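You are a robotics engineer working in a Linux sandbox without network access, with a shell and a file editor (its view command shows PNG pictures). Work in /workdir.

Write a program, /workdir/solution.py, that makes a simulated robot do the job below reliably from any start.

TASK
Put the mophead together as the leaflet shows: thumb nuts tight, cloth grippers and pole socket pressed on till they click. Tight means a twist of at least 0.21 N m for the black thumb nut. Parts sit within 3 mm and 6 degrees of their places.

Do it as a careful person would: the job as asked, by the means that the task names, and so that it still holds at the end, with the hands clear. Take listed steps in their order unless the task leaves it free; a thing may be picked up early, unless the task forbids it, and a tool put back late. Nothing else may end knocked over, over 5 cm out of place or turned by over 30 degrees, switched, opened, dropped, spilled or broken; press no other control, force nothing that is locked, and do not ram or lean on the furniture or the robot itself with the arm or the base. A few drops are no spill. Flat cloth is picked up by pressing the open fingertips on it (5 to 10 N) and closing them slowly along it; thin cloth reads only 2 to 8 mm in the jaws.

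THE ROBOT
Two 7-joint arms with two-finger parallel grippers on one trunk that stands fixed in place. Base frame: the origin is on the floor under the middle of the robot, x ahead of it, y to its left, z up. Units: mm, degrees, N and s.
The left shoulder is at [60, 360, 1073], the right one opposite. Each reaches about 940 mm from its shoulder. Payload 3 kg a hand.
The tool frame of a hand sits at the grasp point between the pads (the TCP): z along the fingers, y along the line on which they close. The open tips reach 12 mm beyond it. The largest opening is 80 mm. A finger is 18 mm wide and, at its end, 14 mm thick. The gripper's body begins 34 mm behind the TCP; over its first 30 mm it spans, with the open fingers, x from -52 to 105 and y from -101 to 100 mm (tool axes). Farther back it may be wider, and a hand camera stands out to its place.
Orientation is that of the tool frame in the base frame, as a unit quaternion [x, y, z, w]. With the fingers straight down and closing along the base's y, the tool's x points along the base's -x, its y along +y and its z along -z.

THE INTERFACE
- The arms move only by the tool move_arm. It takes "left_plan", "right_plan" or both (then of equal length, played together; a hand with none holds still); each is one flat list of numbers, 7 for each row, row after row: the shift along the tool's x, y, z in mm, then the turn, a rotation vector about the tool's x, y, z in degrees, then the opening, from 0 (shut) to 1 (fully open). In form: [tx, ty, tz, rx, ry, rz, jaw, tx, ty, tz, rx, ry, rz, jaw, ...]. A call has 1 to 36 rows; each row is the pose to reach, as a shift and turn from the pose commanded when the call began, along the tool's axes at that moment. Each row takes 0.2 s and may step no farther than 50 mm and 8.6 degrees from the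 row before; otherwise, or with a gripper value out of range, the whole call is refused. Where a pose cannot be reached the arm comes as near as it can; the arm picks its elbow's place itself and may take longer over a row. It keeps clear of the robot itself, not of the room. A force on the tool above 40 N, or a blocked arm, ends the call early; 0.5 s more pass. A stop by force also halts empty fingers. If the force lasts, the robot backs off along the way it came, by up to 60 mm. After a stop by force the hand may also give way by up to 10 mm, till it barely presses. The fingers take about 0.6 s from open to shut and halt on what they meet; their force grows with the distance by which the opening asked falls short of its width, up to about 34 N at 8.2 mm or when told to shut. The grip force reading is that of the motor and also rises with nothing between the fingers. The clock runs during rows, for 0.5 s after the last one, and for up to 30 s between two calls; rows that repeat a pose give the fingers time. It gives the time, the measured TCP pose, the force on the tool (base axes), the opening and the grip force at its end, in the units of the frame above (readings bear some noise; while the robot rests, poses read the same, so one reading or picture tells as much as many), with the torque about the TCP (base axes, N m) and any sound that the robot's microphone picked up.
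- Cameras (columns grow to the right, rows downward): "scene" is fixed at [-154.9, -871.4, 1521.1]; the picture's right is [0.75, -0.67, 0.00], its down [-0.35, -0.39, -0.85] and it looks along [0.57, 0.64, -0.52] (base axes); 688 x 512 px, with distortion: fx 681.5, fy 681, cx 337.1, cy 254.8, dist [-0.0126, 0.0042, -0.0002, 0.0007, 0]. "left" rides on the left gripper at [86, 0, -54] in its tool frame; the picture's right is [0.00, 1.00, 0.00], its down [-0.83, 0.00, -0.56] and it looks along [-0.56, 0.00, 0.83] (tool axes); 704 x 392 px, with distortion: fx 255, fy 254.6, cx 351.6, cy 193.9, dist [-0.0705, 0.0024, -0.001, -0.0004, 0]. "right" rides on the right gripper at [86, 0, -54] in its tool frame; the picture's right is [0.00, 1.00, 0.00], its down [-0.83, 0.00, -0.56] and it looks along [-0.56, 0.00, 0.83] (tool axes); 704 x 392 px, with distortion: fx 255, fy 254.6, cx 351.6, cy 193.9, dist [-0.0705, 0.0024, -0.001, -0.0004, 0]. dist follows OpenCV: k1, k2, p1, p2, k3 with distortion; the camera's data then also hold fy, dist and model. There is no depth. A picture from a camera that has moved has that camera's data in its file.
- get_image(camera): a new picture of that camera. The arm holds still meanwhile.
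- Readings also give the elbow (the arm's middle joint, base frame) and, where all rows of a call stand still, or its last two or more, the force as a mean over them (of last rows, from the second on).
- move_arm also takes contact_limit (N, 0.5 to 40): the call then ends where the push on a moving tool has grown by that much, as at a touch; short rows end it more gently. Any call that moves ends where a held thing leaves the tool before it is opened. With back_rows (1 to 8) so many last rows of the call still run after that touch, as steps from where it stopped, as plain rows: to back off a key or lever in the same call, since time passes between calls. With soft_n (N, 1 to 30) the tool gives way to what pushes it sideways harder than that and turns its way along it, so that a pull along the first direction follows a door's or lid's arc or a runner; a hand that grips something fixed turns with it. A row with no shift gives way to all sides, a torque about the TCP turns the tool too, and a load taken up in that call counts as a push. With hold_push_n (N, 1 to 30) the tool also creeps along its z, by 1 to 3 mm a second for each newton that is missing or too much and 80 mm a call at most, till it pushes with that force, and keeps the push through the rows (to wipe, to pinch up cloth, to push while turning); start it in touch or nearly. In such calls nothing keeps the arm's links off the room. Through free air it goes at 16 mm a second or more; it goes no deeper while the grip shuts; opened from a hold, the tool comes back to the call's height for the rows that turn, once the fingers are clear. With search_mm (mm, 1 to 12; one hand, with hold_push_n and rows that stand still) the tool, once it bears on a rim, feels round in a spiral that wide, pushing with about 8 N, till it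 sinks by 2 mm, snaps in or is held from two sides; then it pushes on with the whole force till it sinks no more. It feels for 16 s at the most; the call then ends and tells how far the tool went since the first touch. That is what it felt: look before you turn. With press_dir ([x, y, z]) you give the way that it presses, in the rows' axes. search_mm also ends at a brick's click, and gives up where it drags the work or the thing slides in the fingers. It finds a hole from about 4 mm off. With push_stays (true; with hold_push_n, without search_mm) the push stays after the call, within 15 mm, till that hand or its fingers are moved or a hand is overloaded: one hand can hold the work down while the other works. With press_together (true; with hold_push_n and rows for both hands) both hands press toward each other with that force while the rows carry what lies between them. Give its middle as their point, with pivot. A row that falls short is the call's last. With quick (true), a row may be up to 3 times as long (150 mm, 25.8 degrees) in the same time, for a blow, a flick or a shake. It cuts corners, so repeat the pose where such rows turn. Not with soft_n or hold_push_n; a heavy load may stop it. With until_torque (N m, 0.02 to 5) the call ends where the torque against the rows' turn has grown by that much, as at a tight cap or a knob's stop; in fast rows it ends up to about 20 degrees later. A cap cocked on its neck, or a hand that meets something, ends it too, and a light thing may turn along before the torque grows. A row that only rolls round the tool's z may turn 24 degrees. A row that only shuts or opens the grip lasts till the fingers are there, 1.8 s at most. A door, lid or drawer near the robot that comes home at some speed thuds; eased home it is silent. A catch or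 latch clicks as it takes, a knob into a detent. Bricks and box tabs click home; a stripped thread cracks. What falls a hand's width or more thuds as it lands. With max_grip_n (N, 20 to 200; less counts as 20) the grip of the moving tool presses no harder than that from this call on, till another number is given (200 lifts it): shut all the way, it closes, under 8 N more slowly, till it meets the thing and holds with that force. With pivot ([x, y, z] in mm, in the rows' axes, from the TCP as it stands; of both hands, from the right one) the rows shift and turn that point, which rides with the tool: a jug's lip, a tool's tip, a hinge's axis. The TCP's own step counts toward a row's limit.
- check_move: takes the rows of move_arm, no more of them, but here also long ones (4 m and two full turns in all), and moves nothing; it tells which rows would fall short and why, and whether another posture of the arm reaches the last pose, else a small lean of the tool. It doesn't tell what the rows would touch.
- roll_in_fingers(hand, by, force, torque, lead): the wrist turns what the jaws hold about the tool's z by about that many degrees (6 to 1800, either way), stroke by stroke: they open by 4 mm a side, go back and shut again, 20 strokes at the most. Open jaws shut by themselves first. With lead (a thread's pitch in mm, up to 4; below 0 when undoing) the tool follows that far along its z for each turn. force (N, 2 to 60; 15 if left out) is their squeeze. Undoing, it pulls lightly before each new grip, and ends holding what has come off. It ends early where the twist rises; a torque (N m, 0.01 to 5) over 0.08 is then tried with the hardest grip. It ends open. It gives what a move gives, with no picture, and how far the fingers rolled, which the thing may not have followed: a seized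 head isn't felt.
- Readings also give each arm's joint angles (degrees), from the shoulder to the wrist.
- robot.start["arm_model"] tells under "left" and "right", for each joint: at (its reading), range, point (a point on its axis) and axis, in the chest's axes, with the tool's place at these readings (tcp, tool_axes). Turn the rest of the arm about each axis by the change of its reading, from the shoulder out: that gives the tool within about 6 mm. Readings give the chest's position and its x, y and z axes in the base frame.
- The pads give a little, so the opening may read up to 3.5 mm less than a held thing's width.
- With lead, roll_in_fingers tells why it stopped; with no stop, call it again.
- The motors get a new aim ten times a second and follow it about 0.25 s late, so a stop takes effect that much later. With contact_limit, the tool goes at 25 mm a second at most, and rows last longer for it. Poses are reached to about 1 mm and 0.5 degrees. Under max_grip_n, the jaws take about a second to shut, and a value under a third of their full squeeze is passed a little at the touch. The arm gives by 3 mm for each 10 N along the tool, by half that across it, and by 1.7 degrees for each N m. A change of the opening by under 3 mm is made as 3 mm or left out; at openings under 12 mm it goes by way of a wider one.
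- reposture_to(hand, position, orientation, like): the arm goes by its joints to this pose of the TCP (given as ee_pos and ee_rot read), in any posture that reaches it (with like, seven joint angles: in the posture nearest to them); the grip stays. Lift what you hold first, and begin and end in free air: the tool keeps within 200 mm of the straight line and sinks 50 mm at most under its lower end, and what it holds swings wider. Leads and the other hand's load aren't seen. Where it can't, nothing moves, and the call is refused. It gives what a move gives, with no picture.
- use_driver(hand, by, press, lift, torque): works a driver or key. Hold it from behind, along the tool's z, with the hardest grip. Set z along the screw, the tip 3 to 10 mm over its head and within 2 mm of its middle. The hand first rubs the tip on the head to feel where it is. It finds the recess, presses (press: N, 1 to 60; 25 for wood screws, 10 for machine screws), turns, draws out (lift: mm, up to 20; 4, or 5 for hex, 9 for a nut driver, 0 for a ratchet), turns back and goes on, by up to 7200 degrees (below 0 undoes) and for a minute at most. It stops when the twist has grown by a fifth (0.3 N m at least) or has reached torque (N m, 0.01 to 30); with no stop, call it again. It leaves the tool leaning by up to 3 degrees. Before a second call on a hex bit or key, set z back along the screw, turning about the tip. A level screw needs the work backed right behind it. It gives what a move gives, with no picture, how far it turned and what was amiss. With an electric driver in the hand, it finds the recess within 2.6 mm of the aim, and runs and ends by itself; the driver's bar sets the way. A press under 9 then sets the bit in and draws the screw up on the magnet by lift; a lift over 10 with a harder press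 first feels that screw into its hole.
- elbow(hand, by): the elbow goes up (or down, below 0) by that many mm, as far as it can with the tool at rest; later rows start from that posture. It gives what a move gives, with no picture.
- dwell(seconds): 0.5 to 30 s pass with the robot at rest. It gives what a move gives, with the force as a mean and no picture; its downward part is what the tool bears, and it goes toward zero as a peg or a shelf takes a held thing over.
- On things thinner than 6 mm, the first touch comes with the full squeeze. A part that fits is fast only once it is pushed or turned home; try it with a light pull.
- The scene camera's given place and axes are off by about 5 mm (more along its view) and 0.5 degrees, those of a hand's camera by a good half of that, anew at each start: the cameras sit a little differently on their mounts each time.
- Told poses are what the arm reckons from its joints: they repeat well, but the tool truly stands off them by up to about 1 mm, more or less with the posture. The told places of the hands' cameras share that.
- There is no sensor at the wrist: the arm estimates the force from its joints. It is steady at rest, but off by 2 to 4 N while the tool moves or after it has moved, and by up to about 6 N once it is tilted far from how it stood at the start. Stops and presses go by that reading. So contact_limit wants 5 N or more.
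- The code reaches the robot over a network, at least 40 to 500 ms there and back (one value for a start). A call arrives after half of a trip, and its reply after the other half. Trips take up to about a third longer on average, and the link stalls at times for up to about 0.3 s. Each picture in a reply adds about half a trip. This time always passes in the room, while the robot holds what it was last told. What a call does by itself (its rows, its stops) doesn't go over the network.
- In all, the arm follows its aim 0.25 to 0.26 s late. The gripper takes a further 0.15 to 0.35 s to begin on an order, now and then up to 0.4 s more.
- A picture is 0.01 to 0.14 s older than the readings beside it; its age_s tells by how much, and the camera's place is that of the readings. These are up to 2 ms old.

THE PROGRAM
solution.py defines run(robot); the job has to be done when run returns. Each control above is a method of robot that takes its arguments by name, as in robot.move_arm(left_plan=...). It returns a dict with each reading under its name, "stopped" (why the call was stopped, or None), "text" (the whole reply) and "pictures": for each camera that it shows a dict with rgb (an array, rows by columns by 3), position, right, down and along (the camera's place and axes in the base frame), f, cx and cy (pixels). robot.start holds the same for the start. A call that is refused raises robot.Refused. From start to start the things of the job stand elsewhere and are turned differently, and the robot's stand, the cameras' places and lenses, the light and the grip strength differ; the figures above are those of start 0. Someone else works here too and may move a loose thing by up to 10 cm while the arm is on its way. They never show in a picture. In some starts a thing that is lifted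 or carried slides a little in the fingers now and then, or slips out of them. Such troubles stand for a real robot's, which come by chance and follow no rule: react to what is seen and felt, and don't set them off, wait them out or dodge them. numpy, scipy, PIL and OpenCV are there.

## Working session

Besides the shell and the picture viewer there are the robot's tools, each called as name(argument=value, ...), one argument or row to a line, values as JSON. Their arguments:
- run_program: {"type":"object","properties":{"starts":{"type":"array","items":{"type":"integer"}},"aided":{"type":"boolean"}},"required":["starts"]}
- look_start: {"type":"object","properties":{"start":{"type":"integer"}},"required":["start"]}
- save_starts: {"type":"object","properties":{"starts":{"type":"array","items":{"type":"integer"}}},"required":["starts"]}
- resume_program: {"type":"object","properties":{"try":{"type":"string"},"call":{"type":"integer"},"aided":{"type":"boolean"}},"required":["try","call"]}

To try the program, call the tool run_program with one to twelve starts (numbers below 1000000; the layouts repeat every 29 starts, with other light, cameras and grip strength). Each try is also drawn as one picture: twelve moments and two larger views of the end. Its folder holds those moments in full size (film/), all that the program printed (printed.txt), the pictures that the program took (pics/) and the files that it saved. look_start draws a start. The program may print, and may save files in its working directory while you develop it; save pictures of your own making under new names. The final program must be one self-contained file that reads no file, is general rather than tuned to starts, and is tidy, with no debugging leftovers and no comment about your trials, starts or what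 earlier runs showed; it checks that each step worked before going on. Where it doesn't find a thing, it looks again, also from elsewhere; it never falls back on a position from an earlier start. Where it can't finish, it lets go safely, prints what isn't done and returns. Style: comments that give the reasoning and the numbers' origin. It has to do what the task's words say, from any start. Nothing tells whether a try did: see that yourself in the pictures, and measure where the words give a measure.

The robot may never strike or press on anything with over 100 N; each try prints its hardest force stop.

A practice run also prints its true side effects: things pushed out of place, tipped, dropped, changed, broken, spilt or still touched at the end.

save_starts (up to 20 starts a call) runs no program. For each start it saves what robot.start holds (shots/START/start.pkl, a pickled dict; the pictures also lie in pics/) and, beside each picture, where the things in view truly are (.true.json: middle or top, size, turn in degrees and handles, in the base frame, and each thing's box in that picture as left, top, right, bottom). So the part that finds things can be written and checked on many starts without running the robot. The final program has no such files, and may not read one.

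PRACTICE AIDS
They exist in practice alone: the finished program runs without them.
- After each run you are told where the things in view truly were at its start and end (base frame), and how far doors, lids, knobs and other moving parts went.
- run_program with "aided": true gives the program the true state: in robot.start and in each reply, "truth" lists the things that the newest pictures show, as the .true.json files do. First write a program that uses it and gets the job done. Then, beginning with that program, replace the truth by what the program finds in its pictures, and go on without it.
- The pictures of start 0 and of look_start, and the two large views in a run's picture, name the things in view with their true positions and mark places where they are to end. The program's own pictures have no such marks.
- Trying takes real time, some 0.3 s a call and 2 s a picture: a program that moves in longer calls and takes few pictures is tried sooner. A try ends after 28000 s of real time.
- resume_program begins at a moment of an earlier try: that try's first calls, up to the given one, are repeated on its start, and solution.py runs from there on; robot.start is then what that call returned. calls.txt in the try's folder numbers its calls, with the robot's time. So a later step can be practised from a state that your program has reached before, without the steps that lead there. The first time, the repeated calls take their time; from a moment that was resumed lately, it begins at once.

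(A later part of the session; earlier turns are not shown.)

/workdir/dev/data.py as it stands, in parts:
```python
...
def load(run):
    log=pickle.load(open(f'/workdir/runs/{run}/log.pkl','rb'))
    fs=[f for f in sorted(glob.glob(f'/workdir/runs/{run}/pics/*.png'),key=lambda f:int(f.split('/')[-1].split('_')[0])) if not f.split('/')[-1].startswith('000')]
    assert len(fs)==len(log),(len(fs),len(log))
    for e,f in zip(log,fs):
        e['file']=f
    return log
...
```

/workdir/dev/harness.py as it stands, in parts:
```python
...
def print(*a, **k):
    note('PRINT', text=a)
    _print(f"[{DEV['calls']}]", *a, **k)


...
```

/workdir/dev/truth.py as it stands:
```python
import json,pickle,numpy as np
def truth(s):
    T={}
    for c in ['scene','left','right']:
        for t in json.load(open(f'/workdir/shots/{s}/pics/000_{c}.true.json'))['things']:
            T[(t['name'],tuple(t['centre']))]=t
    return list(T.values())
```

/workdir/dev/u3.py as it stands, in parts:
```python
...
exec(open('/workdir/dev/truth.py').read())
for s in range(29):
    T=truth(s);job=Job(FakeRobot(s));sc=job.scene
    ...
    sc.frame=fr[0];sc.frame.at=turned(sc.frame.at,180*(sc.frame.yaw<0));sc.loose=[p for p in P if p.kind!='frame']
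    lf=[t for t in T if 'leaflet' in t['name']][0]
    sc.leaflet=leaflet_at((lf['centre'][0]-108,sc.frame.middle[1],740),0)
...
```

```bash
cd /workdir && sed -i "s/lf=\[t for t in T if 'leaflet' in t\['name'\]\]\[0\]/lf=([t for t in T if 'mophead leaflet' in t['name']]+[dict(centre=[max(p.corners()[:,0].max() for p in P)+130])])[0]/; s/for s in range(29)/for s in range(5,29)/" dev/u3.py && OMP_NUM_THREADS=1 python dev/u3.py
```

```text
5 [530. -65.] clr|clr|cll|cll|pol|plr|nur|nur|rir|sor 7
6 [643. -85.] clr|clr|cll|clr|pol|plr|nur|nul|rir|sor 6
7 [630.  -4.] clr|clr|cll|cll|pol|plr|nur|nul|rir|soRr 4
8 [575. -51.] clr|clr|cll|cll|pol|plr|nur|nul|rir|sor 6
9 [458. -22.] clr|clr|cll|cll|pol|plr o50 c6|nur|nur|rir|sor 6
10 [521. -60.] clr|clr|cll|clr|pol|plr|nur|nul|rir|sor 6
11 [514. -97.] clr|clr|cll|cll|por|plr o50|nur|nul|rir|socket!!! 5
12 [625.  61.] clr|clr|cll|cll|pol|pll o25|nul|nul|ril|soRr 5
13 [ 454. -113.] clr|clr|clr|cll|pol|plr o25|nur|nul p-15|rir|sor 5
14 [487.  25.] clr|clr|cll|cll|pol|pll|nur|nur c4|rir|sor 6
15 [490. -45.] clr|clr|cll|cll|por|plr|nur|nul|ril|socket!!! 7
16 [479.  62.] cll|clr|cll|cll|pol|pll|nur|nul|ril|socket!!! 6
17 [625.  48.] clr|cll|cll|cll|pol|pll|nur|nul|rir|sor 5
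18 [540.   5.] clr|cll|cll|cll|pol|pll|nur|nul|ril|socket!!! 6
19 [502.  66.] clr|cll|cll|cll|pol|pll o50|nul|nul|ril|sor 5
20 [664.  34.] clr|clr|cll|cll|pol|pll|nul|nul|rir|sor 5
21 [580.  19.] clr|clr|cll|cll|pol|plr o25|nul|nul|rir|sor 6
22 [465. -41.] clr|clr|cll|clr|pol|plr o25|nur|nur|rir|sor 6
23 [495.  69.] cll|clr|cll|cll|pol|pll o25|nul|nul|rir|sor 5
24 [532. 143.] cll|cll|cll|cll|pol|pll o25|nul|nul|ril|sor c6 5
25 [526. -77.] clr|clr|cll|clr|pol|plr|nur|nul|rir|soRr 6
26 [486.  61.] cll|cll|cll|cll|por|pll|nul|nur p-15 c5|ril|soRr 5
27 [586. -75.] clr|clr|cll|cll|pol|plr|nur|nul|rir|sor 6
28 [476. -37.] clr|clr|clr|cll|pol|plr|nur|nur|rir|sor 5
```

run_program(
  starts=[1,2,3,4,5,6],
  aided=true,
)

```text
start 1: the program ran to its end; ended at 857 s after 518 calls; force stops 1, the hardest at 42 N; side effects: mh frame is still touched; picture: runs/020_start1/film.png
truly, at the start (base frame, mm): mop frame middle [483.0, 62.0, 764.0], turned -91.0 degrees; swivel post middle [384.0, 273.0, 768.0], turned -180.0 degrees; keeper plate middle [370.0, 102.0, 756.0], turned -91.0 degrees; yellow marker ring middle [443.0, -141.0, 746.0], turned 48.0 degrees; pole socket middle [589.0, 54.0, 754.0], turned -35.0 degrees; black thumb nut middle [359.0, -28.0, 746.0], turned 118.0 degrees; black thumb nut middle [276.0, 142.0, 746.0], turned 90.0 degrees; cloth gripper middle [484.0, 337.0, 748.0], turned 62.0 degrees; cloth gripper middle [596.0, 251.0, 748.0], turned 77.0 degrees; cloth gripper middle [293.0, -126.0, 748.0], turned -12.0 degrees; cloth gripper middle [580.0, -28.0, 748.0], turned -84.0 degrees; new filter middle [550.0, 390.0, 770.0], turned -90.0 degrees; wooden rest middle [370.0, 102.0, 746.0], turned -91.0 degrees;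 vacuum motor unit middle [630.0, 500.0, 808.0], turned -90.0 degrees; scrap tray middle [660.0, 355.0, 755.0], turned -90.0 degrees; mophead leaflet middle [744.0, 65.0, 873.0], turned -89.0 degrees
truly, at the end (base frame, mm): mop frame middle [480.0, 59.0, 764.0], turned -93.0 degrees; swivel post middle [480.0, 59.0, 783.0], turned 88.0 degrees; keeper plate middle [481.0, 59.0, 773.0], turned -93.0 degrees; yellow marker ring middle [443.0, -141.0, 746.0], turned 48.0 degrees; pole socket middle [589.0, 54.0, 754.0], turned -35.0 degrees; black thumb nut middle [478.0, 11.0, 783.0], turned 126.0 degrees; black thumb nut middle [483.0, 107.0, 789.0], turned 102.0 degrees; cloth gripper middle [511.0, 161.0, 756.0], turned 58.0 degrees; cloth gripper middle [460.0, 163.0, 756.0], turned 45.0 degrees; cloth gripper middle [449.0, -42.0, 756.0], turned -60.0 degrees; cloth gripper middle [501.0, -45.0, 756.0], turned -42.0 degrees; wooden rest middle [370.0, 102.0, 746.0], turned -91.0 degrees; mophead leaflet middle [744.0, 65.0, 873.0], turned -89.0 degrees; new filter middle [550.0, 390.0, 770.0], turned -90.0 degrees; scrap tray middle [660.0, 355.0, 755.0], turned -90.0 degrees; crevice nozzle middle [780.0, 320.0, 762.0], turned -90.0 degrees
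[106] cloth gripper: the jaws closed to 0.0 mm on the cloth gripper
[515] nut: the left hand does not reach [482. 106. 842.]
ion.py", line 1283, in run
    self.recover()
    ~~~~~~~~~~~~^^
  File "solution.py", line 1270, in recover
    self.withdraw(arm)
    ~~~~~~~~~~~~~^^^^^
  File "solution.py", line 905, in withdraw
    arm.go(raised(arm.stance, max(50, 830 - arm.stance[2])))
    ~~~~~~^^^^^^^^^^^^^^^^^^^^^^^^^^^^^^^^^^^^^^^^^^^^^^^^^^
  File "solution.py", line 759, in go
    raise Trouble(f"the {self.name} hand does not reach {to[:3].round()}")
<run_path>.Trouble: the left hand does not reach [480. 117. 897.]

END calls 518 time 857.0 cpu 64 looks 84

start 2: the program ran to its end; ended at 1414 s after 768 calls; force stops 0; side effects: none; picture: runs/020_start2/film.png
truly, at the start (base frame, mm): mop frame middle [524.0, 119.0, 764.0], turned -93.0 degrees; swivel post middle [527.0, 361.0, 768.0], turned 91.0 degrees; keeper plate middle [410.0, 102.0, 756.0], turned -96.0 degrees; yellow marker ring middle [364.0, -59.0, 746.0], turned -105.0 degrees; pole socket middle [333.0, 36.0, 754.0], turned -101.0 degrees; black thumb nut middle [399.0, 269.0, 746.0], turned -119.0 degrees; black thumb nut middle [330.0, -112.0, 746.0], turned 120.0 degrees; cloth gripper middle [343.0, 197.0, 748.0], turned 39.0 degrees; cloth gripper middle [648.0, 243.0, 748.0], turned -67.0 degrees; cloth gripper middle [578.0, 350.0, 748.0], turned 28.0 degrees; cloth gripper middle [510.0, -75.0, 748.0], turned 133.0 degrees; mophead leaflet middle [802.0, 82.0, 873.0], turned -91.0 degrees; new filter middle [600.0, 440.0, 770.0], turned -90.0 degrees; vacuum motor unit middle [680.0, 550.0, 808.0], turned -90.0 degrees; scrap tray middle [710.0, 405.0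, 755.0], turned -90.0 degrees; crevice nozzle middle [830.0, 370.0, 762.0], turned -90.0 degrees
truly, at the end (base frame, mm): mop frame middle [525.0, 120.0, 764.0], turned -95.0 degrees; keeper plate middle [525.0, 120.0, 773.0], turned -95.0 degrees; yellow marker ring middle [525.0, 120.0, 783.0], turned -80.0 degrees; pole socket middle [526.0, 121.0, 825.0], turned -124.0 degrees; black thumb nut middle [521.0, 72.0, 783.0], turned -144.0 degrees; black thumb nut middle [529.0, 168.0, 783.0], turned 156.0 degrees; cloth gripper middle [491.0, 19.0, 756.0], turned 65.0 degrees; cloth gripper middle [560.0, 221.0, 756.0], turned -162.0 degrees; cloth gripper middle [508.0, 225.0, 756.0], turned -66.0 degrees; cloth gripper middle [543.0, 15.0, 756.0], turned 158.0 degrees; new filter middle [600.0, 440.0, 770.0], turned -90.0 degrees; vacuum motor unit middle [680.0, 550.0, 808.0], turned -90.0 degrees; scrap tray middle [710.0, 405.0, 755.0], turned -90.0 degrees
[107] cloth gripper: no hand can get at the cloth gripper
[446] nut: the jaws closed to 0.0 mm on the nut
[768] done
END calls 768 time 1413.5 cpu 77 looks 100

start 3: the program ran to its end; ended at 404 s after 215 calls; force stops 1, the hardest at 40 N; side effects: none; picture: runs/020_start3/film.png
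truly, at the start (base frame, mm): mop frame middle [590.0, 5.0, 764.0], turned -90.0 degrees; swivel post middle [683.0, 176.0, 768.0], turned 98.0 degrees; keeper plate middle [479.0, -18.0, 756.0], turned -90.0 degrees; yellow marker ring middle [497.0, -128.0, 746.0], turned -80.0 degrees; pole socket middle [695.0, -23.0, 754.0], turned -38.0 degrees; black thumb nut middle [609.0, 183.0, 746.0], turned -99.0 degrees; black thumb nut middle [446.0, -205.0, 746.0], turned -21.0 degrees; cloth gripper middle [391.0, 84.0, 748.0], turned 97.0 degrees; cloth gripper middle [520.0, 221.0, 748.0], turned 171.0 degrees; cloth gripper middle [384.0, -80.0, 748.0], turned -149.0 degrees; cloth gripper middle [518.0, -184.0, 748.0], turned 35.0 degrees; new filter middle [650.0, 340.0, 770.0], turned -90.0 degrees; scrap tray middle [760.0, 305.0, 755.0], turned -90.0 degrees; mophead leaflet middle [844.0, 11.0, 873.0], turned -90.0 degrees; crevice nozzle middle [880.0, 270.0, 762.0], turned -90.0 degrees; vacuum motor unit middle [730.0, 450.0, 808.0], turned -90.0 degrees
truly, at the end (base frame, mm): mop frame middle [597.0, 9.0, 764.0], turned -90.0 degrees; swivel post middle [614.0, 166.0, 752.0], turned 106.0 degrees; keeper plate middle [479.0, -18.0, 756.0], turned -90.0 degrees; yellow marker ring middle [497.0, -128.0, 746.0], turned -80.0 degrees; pole socket middle [695.0, -23.0, 754.0], turned -38.0 degrees; black thumb nut middle [603.0, 187.0, 746.0], turned -109.0 degrees; black thumb nut middle [446.0, -205.0, 746.0], turned -21.0 degrees; cloth gripper middle [570.0, 112.0, 756.0], turned 143.0 degrees; cloth gripper middle [622.0, 112.0, 756.0], turned 173.0 degrees; cloth gripper middle [571.0, -94.0, 756.0], turned 172.0 degrees; cloth gripper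 middle [623.0, -94.0, 756.0], turned 6.0 degrees; new filter middle [650.0, 340.0, 770.0], turned -90.0 degrees; scrap tray middle [760.0, 305.0, 755.0], turned -90.0 degrees; mophead leaflet middle [844.0, 11.0, 873.0], turned -90.0 degrees; vacuum motor unit middle [730.0, 450.0, 808.0], turned -90.0 degrees; crevice nozzle middle [880.0, 270.0, 762.0], turned -90.0 degrees
[173] post: the left hand was stopped: stopped in row 3 (left hand): the held thing left the tool; the commanded pose is now the measured one
[187] post: no loose post is to be seen
[201] post: no loose post is to be seen
[215] gave up
END calls 215 time 403.6 cpu 95 looks 64

start 4: the program ran to its end; ended at 860 s after 483 calls; force stops 0; side effects: mh frame is still touched; picture: runs/020_start4/film.png
truly, at the start (base frame, mm): mop frame middle [558.0, 35.0, 764.0], turned 97.0 degrees; swivel post middle [331.0, 240.0, 768.0], turned 94.0 degrees; keeper plate middle [400.0, 38.0, 756.0], turned -88.0 degrees; yellow marker ring middle [409.0, -97.0, 746.0], turned 11.0 degrees; pole socket middle [573.0, -158.0, 754.0], turned -79.0 degrees; black thumb nut middle [430.0, 256.0, 746.0], turned 126.0 degrees; black thumb nut middle [337.0, -91.0, 746.0], turned -9.0 degrees; cloth gripper middle [430.0, 356.0, 748.0], turned 26.0 degrees; cloth gripper middle [629.0, 230.0, 748.0], turned -143.0 degrees; cloth gripper middle [529.0, 214.0, 748.0], turned 120.0 degrees; cloth gripper middle [328.0, -1.0, 748.0], turned -124.0 degrees; new filter middle [600.0, 390.0, 770.0], turned -90.0 degrees; mophead leaflet middle [778.0, 30.0, 873.0], turned -90.0 degrees; wooden rest middle [400.0, 38.0, 746.0], turned -88.0 degrees; scrap tray middle [710.0, 355.0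, 755.0], turned -90.0 degrees; vacuum motor unit middle [680.0, 500.0, 808.0], turned -90.0 degrees
truly, at the end (base frame, mm): mop frame middle [558.0, 31.0, 764.0], turned 99.0 degrees; swivel post middle [559.0, 31.0, 783.0], turned 99.0 degrees; keeper plate middle [559.0, 32.0, 773.0], turned -81.0 degrees; yellow marker ring middle [409.0, -97.0, 746.0], turned 11.0 degrees; pole socket middle [573.0, -158.0, 754.0], turned -79.0 degrees; black thumb nut middle [551.0, 78.0, 789.0], turned 121.0 degrees; black thumb nut middle [566.0, -17.0, 783.0], turned -61.0 degrees; cloth gripper middle [517.0, 129.0, 756.0], turned 35.0 degrees; cloth gripper middle [569.0, 137.0, 756.0], turned 166.0 degrees; cloth gripper middle [548.0, -75.0, 756.0], turned 55.0 degrees; cloth gripper middle [599.0, -67.0, 756.0], turned -161.0 degrees; wooden rest middle [400.0, 38.0, 746.0], turned -88.0 degrees; mophead leaflet middle [778.0, 30.0, 873.0], turned -90.0 degrees; new filter middle [600.0, 390.0, 770.0], turned -90.0 degrees; scrap tray middle [710.0, 355.0, 755.0], turned -90.0 degrees; crevice nozzle middle [830.0, 320.0, 762.0], turned -90.0 degrees
[480] nut: the left hand does not reach [552.  78. 842.]
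ion.py", line 1283, in run
    self.recover()
    ~~~~~~~~~~~~^^
  File "solution.py", line 1270, in recover
    self.withdraw(arm)
    ~~~~~~~~~~~~~^^^^^
  File "solution.py", line 905, in withdraw
    arm.go(raised(arm.stance, max(50, 830 - arm.stance[2])))
    ~~~~~~^^^^^^^^^^^^^^^^^^^^^^^^^^^^^^^^^^^^^^^^^^^^^^^^^^
  File "solution.py", line 759, in go
    raise Trouble(f"the {self.name} hand does not reach {to[:3].round()}")
<run_path>.Trouble: the left hand does not reach [538. 118. 910.]

END calls 483 time 859.9 cpu 40 looks 75

start 5: the program ran to its end; ended at 1384 s after 785 calls; force stops 2, the hardest at 59 N; side effects: none; picture: runs/020_start5/film.png
truly, at the start (base frame, mm): mop frame middle [530.0, -65.0, 764.0], turned -84.0 degrees; swivel post middle [528.0, 208.0, 768.0], turned -44.0 degrees; keeper plate middle [416.0, -119.0, 756.0], turned -98.0 degrees; yellow marker ring middle [331.0, -115.0, 746.0], turned -34.0 degrees; pole socket middle [458.0, -301.0, 754.0], turned -153.0 degrees; black thumb nut middle [427.0, 5.0, 746.0], turned 104.0 degrees; black thumb nut middle [334.0, 32.0, 746.0], turned 6.0 degrees; cloth gripper middle [591.0, 116.0, 748.0], turned -18.0 degrees; cloth gripper middle [395.0, 189.0, 748.0], turned 95.0 degrees; cloth gripper middle [631.0, 19.0, 748.0], turned 130.0 degrees; cloth gripper middle [337.0, -203.0, 748.0], turned -92.0 degrees; new filter middle [600.0, 240.0, 770.0], turned -90.0 degrees; scrap tray middle [710.0, 205.0, 755.0], turned -90.0 degrees; vacuum motor unit middle [680.0, 350.0, 808.0], turned -90.0 degrees; crevice nozzle middle [830.0, 170.0, 762.0], turned -90.0 degrees; foam sleeve middle [830.0, 240.0, 762.0], turned -90.0 degrees
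truly, at the end (base frame, mm): mop frame middle [532.0, -65.0, 764.0], turned -87.0 degrees; swivel post middle [532.0, -64.0, 783.0], turned -88.0 degrees; keeper plate middle [531.0, -64.0, 773.0], turned -87.0 degrees; yellow marker ring middle [532.0, -64.0, 783.0], turned -46.0 degrees; pole socket middle [532.0, -65.0, 825.0], turned -118.0 degrees; black thumb nut middle [534.0, -113.0, 783.0], turned 161.0 degrees; black thumb nut middle [529.0, -17.0, 783.0], turned -43.0 degrees; cloth gripper middle [553.0, 39.0, 756.0], turned -15.0 degrees; cloth gripper middle [501.0, 37.0, 756.0], turned 129.0 degrees; cloth gripper middle [511.0, -169.0, 756.0], turned 177.0 degrees; cloth gripper middle [563.0, -166.0, 756.0], turned -103.0 degrees; dosing cup middle [605.0, 545.0, 768.0], turned -90.0 degrees; vacuum motor unit middle [680.0, 350.0, 808.0], turned -90.0 degrees; new filter middle [600.0, 240.0, 770.0], turned -90.0 degrees; clogged filter middle [750.0, 440.0, 770.0], turned -90.0 degrees
[101] cloth gripper: the jaws closed to 0.0 mm on the cloth gripper
[785] done
END calls 785 time 1383.7 cpu 69 looks 102

start 6: the program ran to its end; ended at 1015 s after 623 calls; force stops 0; side effects: none; picture: runs/020_start6/film.png
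truly, at the start (base frame, mm): mop frame middle [643.0, -85.0, 764.0], turned 90.0 degrees; swivel post middle [622.0, 174.0, 768.0], turned -51.0 degrees; keeper plate middle [460.0, -45.0, 756.0], turned -90.0 degrees; yellow marker ring middle [474.0, 90.0, 746.0], turned 4.0 degrees; pole socket middle [508.0, -233.0, 754.0], turned -49.0 degrees; black thumb nut middle [616.0, 107.0, 746.0], turned -15.0 degrees; black thumb nut middle [525.0, 84.0, 746.0], turned 58.0 degrees; cloth gripper middle [549.0, -96.0, 748.0], turned 44.0 degrees; cloth gripper middle [479.0, -143.0, 748.0], turned 73.0 degrees; cloth gripper middle [430.0, -231.0, 748.0], turned 27.0 degrees; cloth gripper middle [518.0, 26.0, 748.0], turned -25.0 degrees; new filter middle [650.0, 290.0, 770.0], turned -90.0 degrees; wooden rest middle [460.0, -45.0, 746.0], turned -90.0 degrees; mophead leaflet middle [837.0, -39.0, 873.0], turned -88.0 degrees; vacuum motor unit middle [730.0, 400.0, 808.0], turned -90.0 degrees; scrap tray middle [760.0, 255.0, 755.0], turned -90.0 degrees
truly, at the end (base frame, mm): mop frame middle [643.0, -88.0, 764.0], turned 88.0 degrees; keeper plate middle [644.0, -88.0, 773.0], turned -91.0 degrees; yellow marker ring middle [643.0, -89.0, 783.0], turned 63.0 degrees; pole socket middle [643.0, -88.0, 825.0], turned -128.0 degrees; black thumb nut middle [644.0, -41.0, 789.0], turned 28.0 degrees; black thumb nut middle [642.0, -136.0, 783.0], turned 124.0 degrees; cloth gripper middle [672.0, 14.0, 756.0], turned -53.0 degrees; cloth gripper middle [666.0, -192.0, 756.0], turned 27.0 degrees; cloth gripper middle [614.0, -191.0, 756.0], turned 10.0 degrees; cloth gripper middle [620.0, 15.0, 756.0], turned -40.0 degrees; new filter middle [650.0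, 290.0, 770.0], turned -90.0 degrees; scrap tray middle [760.0, 255.0, 755.0], turned -90.0 degrees; mophead leaflet middle [837.0, -39.0, 873.0], turned -88.0 degrees; vacuum motor unit middle [730.0, 400.0, 808.0], turned -90.0 degrees; crevice nozzle middle [880.0, 220.0, 762.0], turned -90.0 degrees; foam sleeve middle [880.0, 290.0, 762.0], turned -90.0 degrees
[39] cloth gripper: the jaws closed to 0.0 mm on the cloth gripper
[489] nut: the left hand does not reach [644. -38. 842.]
[567] socket: the right hand cannot bring the socket to its place
[595] socket: the frame is not where it was seen
[609] socket: no loose socket is to be seen
[623] gave up
END calls 623 time 1014.6 cpu 98 looks 120
```

```bash
cd /workdir && for s in 1 2 3 4 5 6; do echo "== $s"; grep -E "stopped why|PRINT|CRASH" runs/020_start$s/notes.txt | cut -c1-260; done
```

```text
== 1
[61 t=128] stopped why=stopped in row 14 (right hand): the force on the tool passed its limit at 42 N (the readings are from after the stop); the commanded pose is now the m by=['mount', 'put', 'push', 'move']
[106 t=191] PRINT text=('cloth gripper: the jaws closed to 0.0 mm on the cloth gripper',)
[206 t=359] stopped why=stopped in row 3 (left hand): it sank and bears again, or is held from two sides; the commanded pose is now the measured one by=['_run_code', 'mount', 'put', 'press']
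[515 t=854] PRINT text=('nut: the left hand does not reach [482. 106. 842.]',)
[518 t=857] CRASH text=Traceback (most recent call last):
== 2
[49 t=118] stopped why=stopped in row 3 (right hand): it sank and bears again, or is held from two sides; the commanded pose is now the measured one by=['_run_code', 'mount', 'put', 'press']
[107 t=214] PRINT text=('cloth gripper: no hand can get at the cloth gripper',)
[446 t=825] PRINT text=('nut: the jaws closed to 0.0 mm on the nut',)
[717 t=1336] stopped why=stopped in row 3 (left hand): it sank and bears again, or is held from two sides; the commanded pose is now the measured one by=['_run_code', 'mount', 'put', 'press']
[768 t=1414] PRINT text=('done',)
== 3
[52 t=102] stopped why=stopped in row 3 (right hand): it sank and bears again, or is held from two sides; the commanded pose is now the measured one by=['_run_code', 'mount', 'put', 'press']
[159 t=272] stopped why=stopped in row 14 (left hand): the force on the tool passed its limit at 40 N (the readings are from after the stop); the commanded pose is now the me by=['mount', 'put', 'push', 'move']
[173 t=286] stopped why=stopped in row 3 (left hand): the held thing left the tool; the commanded pose is now the measured one by=['fetch', 'take', 'go', 'move']
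[173 t=286] PRINT text=('post: the left hand was stopped: stopped in row 3 (left hand): the held thing left the tool; the commanded pose is now the measured one',)
[187 t=311] PRINT text=('post: no loose post is to be seen',)
[201 t=358] PRINT text=('post: no loose post is to be seen',)
[215 t=404] PRINT text=('gave up',)
== 4
[115 t=200] stopped why=stopped in row 3 (left hand): it sank and bears again, or is held from two sides; the commanded pose is now the measured one by=['_run_code', 'mount', 'put', 'press']
[480 t=857] PRINT text=('nut: the left hand does not reach [552.  78. 842.]',)
[483 t=860] CRASH text=Traceback (most recent call last):
== 5
[88 t=185] stopped why=stopped in row 13 (right hand): the force on the tool passed its limit at 59 N (the readings are from after the stop); the commanded pose is now the m by=['mount', 'put', 'push', 'move']
[101 t=204] PRINT text=('cloth gripper: the jaws closed to 0.0 mm on the cloth gripper',)
[172 t=340] stopped why=stopped in row 11 (left hand): the force on the tool passed its limit at 40 N (the readings are from after the stop); the commanded pose is now the me by=['mount', 'put', 'push', 'move']
[780 t=1369] stopped why=stopped in row 3 (right hand): it sank and bears again, or is held from two sides; the commanded pose is now the measured one by=['_run_code', 'mount', 'put', 'press']
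[785 t=1384] PRINT text=('done',)
== 6
[39 t=88] PRINT text=('cloth gripper: the jaws closed to 0.0 mm on the cloth gripper',)
[489 t=784] PRINT text=('nut: the left hand does not reach [644. -38. 842.]',)
[567 t=896] PRINT text=('socket: the right hand cannot bring the socket to its place',)
[595 t=952] PRINT text=('socket: the frame is not where it was seen',)
[609 t=981] PRINT text=('socket: no loose socket is to be seen',)
[623 t=1015] PRINT text=('gave up',)
```

```bash
cd /workdir && cat > dev/calls.py <<'EOF'
import pickle,sys,glob,numpy as np
from scipy.spatial.transform import Rotation
np.set_printoptions(precision=1,suppress=True,linewidth=220)
run=sorted(glob.glob(f'/workdir/runs/*{sys.argv[1]}'))[-1]
L=pickle.load(open(run+'/log.pkl','rb'))
a,b=int(sys.argv[2]),int(sys.argv[3])
for c in L['calls']:
    if a<=c['n']<=b:
        r,h=c['r'],c['hand']
        if h+'_ee_pos' not in r: print(c['n'],c['name'],c['by'],' '.join(c['text'])[:300]);continue
        R=Rotation.from_quat(r[h+'_ee_rot']).as_matrix();yaw=np.degrees(np.arctan2(R[1,1],R[0,1]))-90
        ah,_,up=Rotation.from_euler('z',-yaw,degrees=True).as_matrix()@R[:,2]
        print(c['n'],'/'.join(c['by'][-3:]),h[0],np.array(r[h+'_ee_pos']),f"yaw {yaw:.0f} p {np.degrees(np.arctan2(ah,-up)):.0f}",'F',np.array(r[h+'_ft_force']),'w',r[h+'_width'],
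              *([np.array(r[h+'_joint angles']).round().astype(int)] if 'j' in sys.argv[4:] else []),*([' '.join(c['text'])[:260]] if 't' in sys.argv[4:] else []))
EOF
python dev/calls.py 020_start4 472 483 j t
```

```text
472 touch_down/go/move r [576.3 -92.3 781.2] yaw -261 p 8 F [-0.4 -1.3  0.9] w 0.0 [  51   36  -23  118   42   32 -104] 
473 touch_down/settle/move r [577.1 -91.8 782.4] yaw -261 p 8 F [-0.7 -1.2  1. ] w 0.0 [  51   36  -23  118   42   32 -104] 
474 touch_down/settle/move r [577.1 -92.1 781.2] yaw -261 p 8 F [-0.2 -1.   0.6] w 0.0 [  51   37  -23  118   42   32 -104] 
475 touch_down/settle/move r [577.  -92.1 781.2] yaw -261 p 8 F [-0.1 -1.   0.6] w 0.0 [  51   37  -23  118   42   32 -104] 
476 touch_down/lower/move r [576.9 -92.1 768.6] yaw -261 p 8 F [ 0.5 -1.3  2.2] w 0.0 [  50   38  -22  117   43   31 -104] stopped in row 5 (right hand): the force on the tool changed by as much as was asked; the commanded pose now lies on the row's line, as far along as the tool got
477 mount/tighten/press r [576.9 -92.  768.4] yaw -261 p 8 F [-5.4 -3.3 15.6] w 0.0 [  50   38  -22  117   43   31 -104] 
478 travel/go/move l [537.5 117.7 860.5] yaw -19 p -0 F [-1.1  0.6  1. ] w 39.8 [ 148  -34 -122  127  -44   43   37] 
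479 travel/go/move l [537.5 118.  860.1] yaw -19 p 0 F [-1.9  0.2  1.3] w 39.8 [ 148  -34 -122  128  -44   42   37] 
480 travel/go/move l [537.5 118.  860.1] yaw -19 p -0 F [-1.9  0.2  1.3] w 39.8 [ 148  -34 -122  128  -44   42   37] 
481 withdraw/go/move l [538.  118.1 870.2] yaw -19 p 0 F [-0.4  1.4  1.2] w 39.8 [ 147  -33 -120  128  -43   43   36] 
482 withdraw/go/move l [537.8 117.7 870.3] yaw -19 p -0 F [-0.4  1.4  0.5] w 39.8 [ 147  -33 -120  128  -43   43   36] 
483 withdraw/go/move l [537.5 117.7 870.5] yaw -19 p -0 F [-0.2  1.1  1. ] w 39.8 [ 147  -33 -120  128  -43   43   36] 
```

```bash
cd /workdir && python - <<'EOF'
import pickle,numpy as np
np.set_printoptions(precision=0,suppress=True,linewidth=200)
d=pickle.load(open('shots/4/start.pkl','rb'))
for h in ('left','right'):
    m=d['arm_model'][h]
    print(h,{k:(v if k!='joints' else '...') for k,v in m.items()} if isinstance(m,dict) else type(m))
    for j in (m['joints'] if isinstance(m,dict) else m): print('  ',j)
    break
for s in (4,5):
    L=pickle.load(open(f'runs/020_start{s}/log.pkl','rb'));last=None
    print('start',s)
    for c in L['calls']:
        r=c['r']
        if 'left_joint angles' not in r: continue
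        j=np.array(r['left_joint angles'])
        if last is None or np.abs(j-last)[:3].max()>22:
            print(c['n'],'/'.join(c['by'][-3:]),np.array(r['left_ee_pos']),j,np.array(r['left_elbow']));last=j
EOF
```

```text
left {'at': [14.51, -10.82, 4.99, 130.01, 1.05, 60.81, 18.87], 'range': [[-164.0, 164.0], [-99.0, 99.0], [-164.0, 164.0], [6.0, 174.0], [-164.0, 164.0], [-33.0, 179.0], [-209.0, 119.0]], 'point': [[60.0, 360.0, 0.0], [60.0, 360.0, 0.0], [2.6, 374.9, 310.4], [78.9, 347.7, 325.8], [433.6, 224.7, 210.3], [433.6, 224.7, 210.3], [516.8, 196.3, 103.2]], 'axis': [[0.0, 0.0, -1.0], [0.2505, 0.9681, 0.0], [0.1817, -0.047, -0.9822], [0.3323, 0.943, 0.0163], [-0.8257, 0.2825, 0.4883], [0.3239, 0.9461, 0.0003], [0.0006, -0.0005, 1.0]], 'slides': [False, False, False, False, False, False, False], 'tcp': [516.7, 196.3, 3.2], 'tool_axes': [[-1.0, 0.0004, 0.0006], [0.0004, 1.0, 0.0005], [-0.0006, 0.0005, -1.0]]}Traceback (most recent call last):
  File "<stdin>", line 7, in <module>
KeyError: 'joints'
```

```bash
cd /workdir && cat > dev/joints.py <<'EOF'
import pickle,numpy as np,sys,glob
np.set_printoptions(precision=0,suppress=True,linewidth=200)
h=sys.argv[1]
for run in sys.argv[2:]:
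    L=pickle.load(open(glob.glob(f'/workdir/runs/*{run}')[-1]+'/log.pkl','rb'));last=None
    print(run)
    for c in L['calls']:
        r=c['r']
        if h+'_joint angles' not in r: continue
        j=np.array(r[h+'_joint angles'])
        if last is None or np.abs(j-last)[:3].max()>28:
            print(c['n'],'/'.join(c['by'][-3:]),np.array(r[h+'_ee_pos']),j,np.array(r[h+'_elbow']));last=j
EOF
python dev/joints.py left 020_start4 020_start5; python dev/calls.py 020_start4 478 478 | head -1; python - <<'EOF'
import pickle
L=pickle.load(open('/workdir/runs/020_start4/log.pkl','rb'))
for c in L['calls']:
    if c['n'] in (478,): print({k:v for k,v in c['r'].items()})
EOF
```

```text
020_start4
1 travel/go/move [440. 220. 967.] [ 13.   4.   3. 128.   9.  81.  12.] [ 159.  333. 1383.]
22 travel/go/move [ 400.  520. 1040.] [ -0. -31. -24. 152. -14.  58. -14.] [ -39.  393. 1382.]
68 travel/go/move [528. 214. 831.] [ 26.  17.  -8. 139.   6.  25. -47.] [ 216.  296. 1353.]
150 travel/go/move [330. 240. 860.] [ 52. -17. -37. 174. -28.  22. -29.] [  82.  414. 1394.]
160 travel/go/move [558.  34. 867.] [ 73.  32. -41. 116.  32.  43. -55.] [ 176.  164. 1307.]
205 travel/go/move [ 400.  519. 1040.] [ 27. -43. -49. 150. -34.  66.   3.] [ -69.  496. 1341.]
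231 travel/go/move [537. 160. 825.] [ 147.  -32. -131.  134.  -41.   26.  -32.] [ 273.  423. 1312.]
437 travel/go/move [430. 255. 827.] [ 116.  -22. -111.  155.  -53.   27.   -7.] [ 193.  459. 1354.]
449 travel/go/move [552.  83. 832.] [ 153.  -44. -123.  120.  -54.   46.   -3.] [ 316.  413. 1268.]
469 travel/go/move [ 401.  520. 1039.] [ 39. -54. -58. 148. -45.  74.  12.] [ -74.  560. 1294.]
478 travel/go/move [538. 118. 860.] [ 148.  -34. -122.  127.  -44.   43.   37.] [ 277.  412. 1312.]
020_start5
1 travel/go/move [440. 220. 967.] [ 12.   3.   4. 129.   9.  81.  12.] [ 157.  333. 1384.]
14 travel/go/move [531. -67. 885.] [31. 36. 10. 93.  7. 67. 36.] [ 271.  219. 1279.]
22 travel/go/move [ 399.  520. 1040.] [  1. -32. -26. 152. -16.  58. -13.] [ -41.  398. 1381.]
93 travel/go/move [394. 190. 830.] [ 40.   4. -12. 160.   2.  16. -50.] [ 148.  309. 1383.]
103 travel/go/move [ 400.  520. 1040.] [  2. -32. -26. 152. -16.  58. -12.] [ -42.  399. 1381.]
104 travel/go/move [439. 220. 964.] [ 21.   4.  -5. 129.   9.  81.  12.] [ 158.  330. 1383.]
119 approach/go/move [590. 117. 788.] [ 22.  33.   2. 119.  -3.  28. -33.] [ 282.  266. 1294.]
143 travel/go/move [343. 240. 832.] [ 20.  -5.   3. 172.   2.  13. -53.] [ 108.  337. 1395.]
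155 travel/go/move [496.  36. 804.] [ 35.  26.   2. 128.  -1.  26.  -4.] [ 234.  237. 1321.]
209 travel/go/move [ 399.  520. 1040.] [ -2. -31. -22. 152. -13.  58. -14.] [ -38.  387. 1384.]
271 travel/go/move [523.  60. 826.] [ 32.  23.   1. 130.  15.  23. -68.] [ 230.  252. 1330.]
475 travel/go/move [ 401.  520. 1041.] [ -3. -30. -21. 151. -13.  58. -15.] [ -34.  385. 1385.]
516 travel/go/move [526. -19. 841.] [ 31.  29.   8. 116.  -6.  36.  16.] [ 245.  235. 1311.]
713 travel/go/move [ 400.  520. 1040.] [-40. -29.  14. 152.   8.  57. -32.] [   8.  291. 1388.]
478 travel/go/move l [537.5 117.7 860.5] yaw -19 p -0 F [-1.1  0.6  1. ] w 39.8
{'stopped': None, 'time': 854.9, 'left_ee_pos': [537.5, 117.7, 860.5], 'left_ee_rot': [0.168, 0.986, 0.0, -0.004], 'left_ft_force': [-1.1, 0.6, 1.0], 'left_moment': [0.17, 0.13, -0.39], 'left_width': 39.8, 'left_grip_force': 0.0, 'left_joint angles': [148.1, -33.7, -122.1, 127.3, -43.6, 42.6, 36.9], 'left_elbow': [277.1, 412.0, 1312.2], 'left hand out of reach, approached as far as the arm can': 'row 11 (row 11: the arm would meet the other arm; short by 4.0 mm and 0.0 degrees)', 'right_ee_pos': [576.8, -92.0, 768.4], 'right_ee_rot': [0.759, -0.648, -0.053, -0.044], 'right_ft_force': [-5.2, -1.1, 13.5], 'right_still pressing with': 15, 'right_moment': [-0.2, -0.12, -0.12], 'right_width': 0.0, 'right_grip_force': 28.8, 'right_joint angles': [49.5, 38.2, -21.5, 117.1, 43.0, 30.8, -104.4], 'right_elbow': [249.1, -185.2, 1274.0], "left joints allow a turn about the tool's z of": [260.0, 0.0], 'chest position': [-0.5, -0.2, 1073.1], 'chest axes': [[1.0, -0.0002, 0.0004], [0.0002, 1.0, 0.0], [-0.0004, 0.0, 1.0]]}
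```

View /workdir/runs/020_start4/film.png

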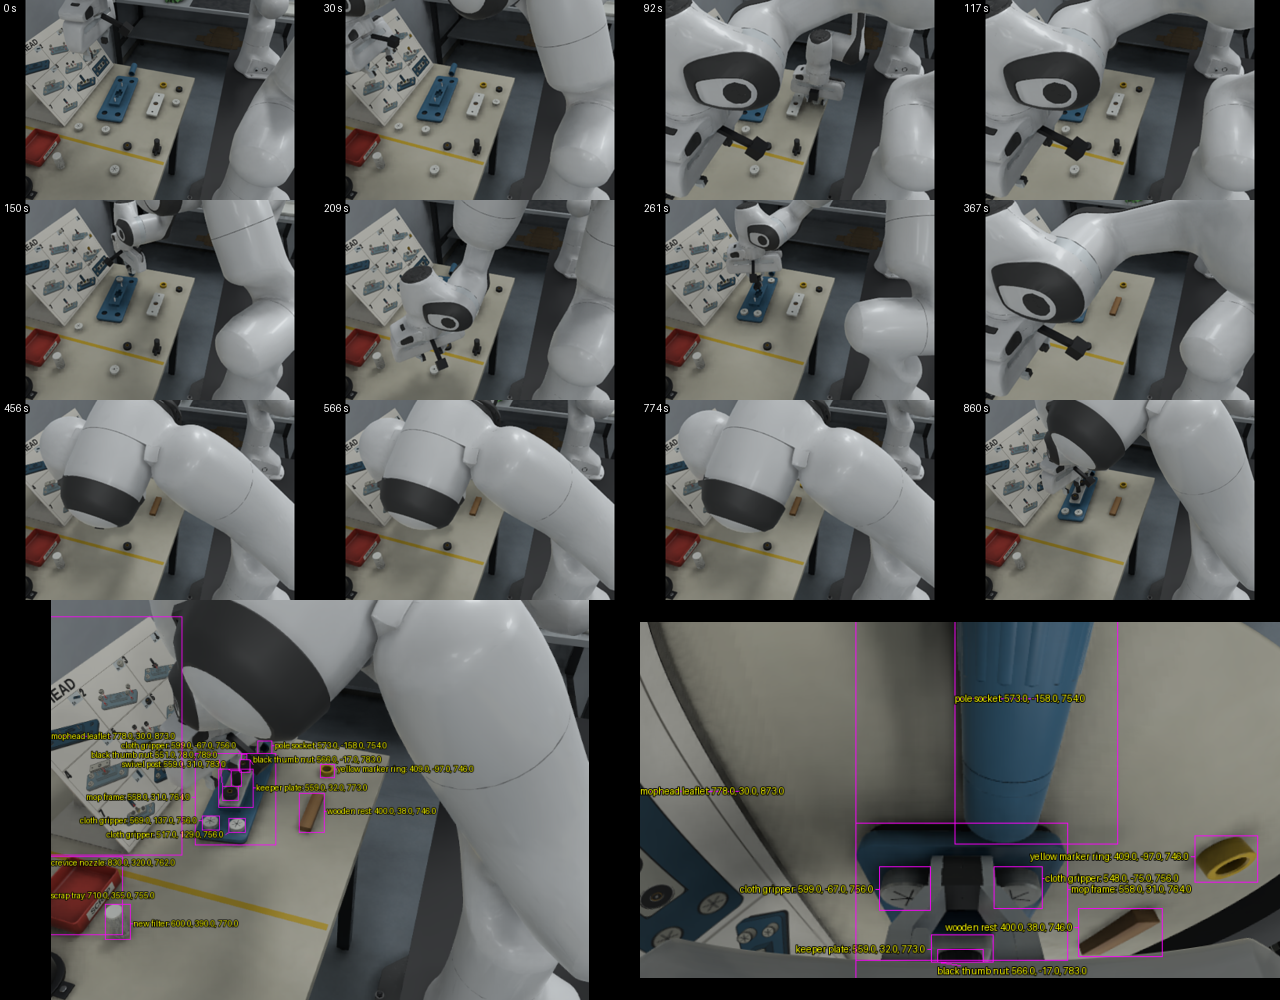

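```bash
cd /workdir && sed -i "s/if 't' in sys.argv\[4:\] else \[\]))/if 't' in sys.argv[4:] else []),*[v for k,v in r.items() if 'out of reach' in k])/; s/print(c\['n'\],c\['name'\],c\['by'\],' '.join(c\['text'\])\[:300\])/print(c['n'],c['name'],str(r)[:330])/" dev/calls.py && python dev/calls.py 020_start6 560 582 j | cut -c1-400; echo; python dev/calls.py 020_start2 440 447 | cut -c1-200;  grep -E "^\[(2[0-9][0-9]|4[0-5][0-9]) " runs/020_start2/notes.txt | grep -E "nut" | cut -c1-200
```

```text
560 get_image {'stopped': None, 'taken': ''}
561 fetch/take/grip r [ 521.9 -249.9  757.1] yaw -230 p -0 F [-0.3 -0.8  0.3] w 26.9 [   3   27    8  139  -14   14 -106]
562 get_image {'stopped': None, 'taken': ''}
563 take/go/move r [ 522.  -250.1  819.2] yaw -230 p -0 F [ 0.9 -0.5 -0.1] w 26.9 [  -1   17   13  142  -10   22 -110]
564 check_move {'stopped': None, 'right hand would fall short': 'row 4, 5 (row 4: joint 2, 7 at its end (1 is at the shoulder); short by 2.0 mm and 24.0 degrees; another posture of the arm reaches the last pose)'}
565 check_move {'stopped': None, 'right hand would fall short': 'row 4, 5, 6 (row 4: joint 2, 7 at its end (1 is at the shoulder); short by 3.0 mm and 32.0 degrees; another posture of the arm reaches the last pose)'}
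566 check_move {'stopped': None, 'right hand would fall short': 'row 4, 5, 6 (row 4: joint 2, 7 at its end (1 is at the shoulder); short by 5.0 mm and 40.0 degrees; another posture of the arm reaches the last pose)'}
567 check_move {'stopped': None, 'right hand would fall short': 'row 4, 5, 6 (row 4: joint 2, 7 at its end (1 is at the shoulder); short by 7.0 mm and 49.0 degrees; another posture of the arm reaches the last pose)'}
568 withdraw/go/move r [ 522.1 -249.7  869.2] yaw -230 p -0 F [-0.5  0.  -0.5] w 26.9 [  -3    9   16  142   -5   29 -113]
569 travel/go/move r [ 400.  -519.2 1039.3] yaw 0 p -0 F [ 0.1 -0.5  0.8] w 26.6 [-30 -29   5 152   2  56 -27]
570 travel/go/move l [440.6 219.5 966.4] yaw -0 p -34 F [-0.5 -0.6  0.9] w 39.0 [ 18   4  -2 128   9  81  12]
571 get_image {'stopped': None, 'taken': ''}
572 travel/go/move r [ 440.1 -179.3  967.4] yaw 0 p -34 F [-1.  -0.5  0.6] w 26.6 [-10   6  31 126   9  80  18]
573 get_image {'stopped': None, 'taken': ''}
574 travel/go/move l [621.1 429.7 977.8] yaw -0 p -22 F [ 0.7 -0.8  1.2] w 39.0 [  4  22 -12 101   1  79  -8]
575 get_image {'stopped': None, 'taken': ''}
576 travel/go/move l [641.1 379.2 980.1] yaw -150 p -0 F [ 1.9 -0.8  0.9] w 39.0 [  -7   12    5  118   -1   51 -151]
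577 get_image {'stopped': None, 'taken': ''}
578 travel/go/move l [655.  198.9 991.3] yaw 0 p -18 F [ 1.9 -0.8  2.1] w 39.0 [18 27 -6 91  6 80 11]
579 get_image {'stopped': None, 'taken': ''}
580 travel/go/move r [ 655.5 -180.2  991.2] yaw 0 p -18 F [1.3 0.  1.2] w 26.6 [-7 30 28 89 -8 81 22]
581 get_image {'stopped': None, 'taken': ''}
582 travel/go/move l [ 400.9  519.7 1040.5] yaw -0 p 0 F [ 1.6 -0.7  0.8] w 39.0 [ -1 -31 -24 152 -14  58 -14]

440 approach/go/move l [ 329.8 -111.6  784.8] yaw -105 p 0 F [ 1.8  1.4 -0.3] w 42.2
441 approach/approach/move l [ 330.2 -112.2  755.7] yaw -105 p 0 F [ 0.5  0.9 -0.2] w 42.2
442 approach/settle/move l [ 330.4 -112.2  754.3] yaw -105 p 0 F [ 0.5  1.  -0.7] w 42.2
443 approach/settle/move l [ 330.5 -111.2  753.8] yaw -105 p 0 F [ 0.4  1.3 -1.5] w 42.2
444 approach/settle/move l [ 330.5 -111.3  753.9] yaw -105 p 0 F [ 0.5  1.2 -1.5] w 42.2
445 get_image {'stopped': None, 'taken': ''}
446 fetch/take/grip l [ 330.5 -111.3  753.9] yaw -105 p 0 F [ 0.4  1.2 -1.5] w 0.0
447 withdraw/go/move l [ 330.5 -111.5  830.6] yaw -105 p 0 F [ 0.9 -1.9 -2.7] w 0.0
[201 t=380] PLAN kind=nut hand=left grasp=[399.5 269.4 754.  -60.    0. ] offset=0.00 clearance=30.00
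[205 t=385] locate kind=nut look=58 share=1.00 n=114 at=[399.8 269.7 746. ] moved=[0.3 0.3 0. ] err=[0.8 0.7 0. ]
[212 t=393] true_grip kind=nut look=60 grip=[-0.2  0.   7.8] d=[-0.2 -1.3 -0.4] tilt=0 dyaw=0 w=27.00
[218 t=400] true_grip kind=nut look=61 grip=[-0.2  0.   7.8] d=[-0.1 -0.8  0.1] tilt=0 dyaw=0 w=27.00
[223 t=405] true_grip kind=nut look=62 grip=[-0.2  0.   7.8] d=[-0.5 -1.1 -0.5] tilt=0 dyaw=0 w=27.00
[227 t=410] inspect kind=nut look=63 share=0.95 n=129 at=[520.9  71.9 789.2] moved=[-0.   0.1  0.2] err=[ 0.9 -0.1  0.2]
[435 t=806] inspect kind=nut look=66 share=1.00 n=134 at=[519.7  72.3 782.8] moved=[-0.  -0.1 -0.2] err=[-0.3  1.3 -0.2]
[435 t=806] PLAN kind=nut hand=left grasp=[ 326.5 -110.3  754.  -105.     0. ] offset=0.00 clearance=30.00
[439 t=815] locate kind=nut look=67 share=1.00 n=115 at=[ 330.5 -111.9  746. ] moved=[ 4.  -1.5  0. ] err=[0.5 0.1 0. ]
[446 t=825] PRINT text=('nut: the jaws closed to 0.0 mm on the nut',)
```

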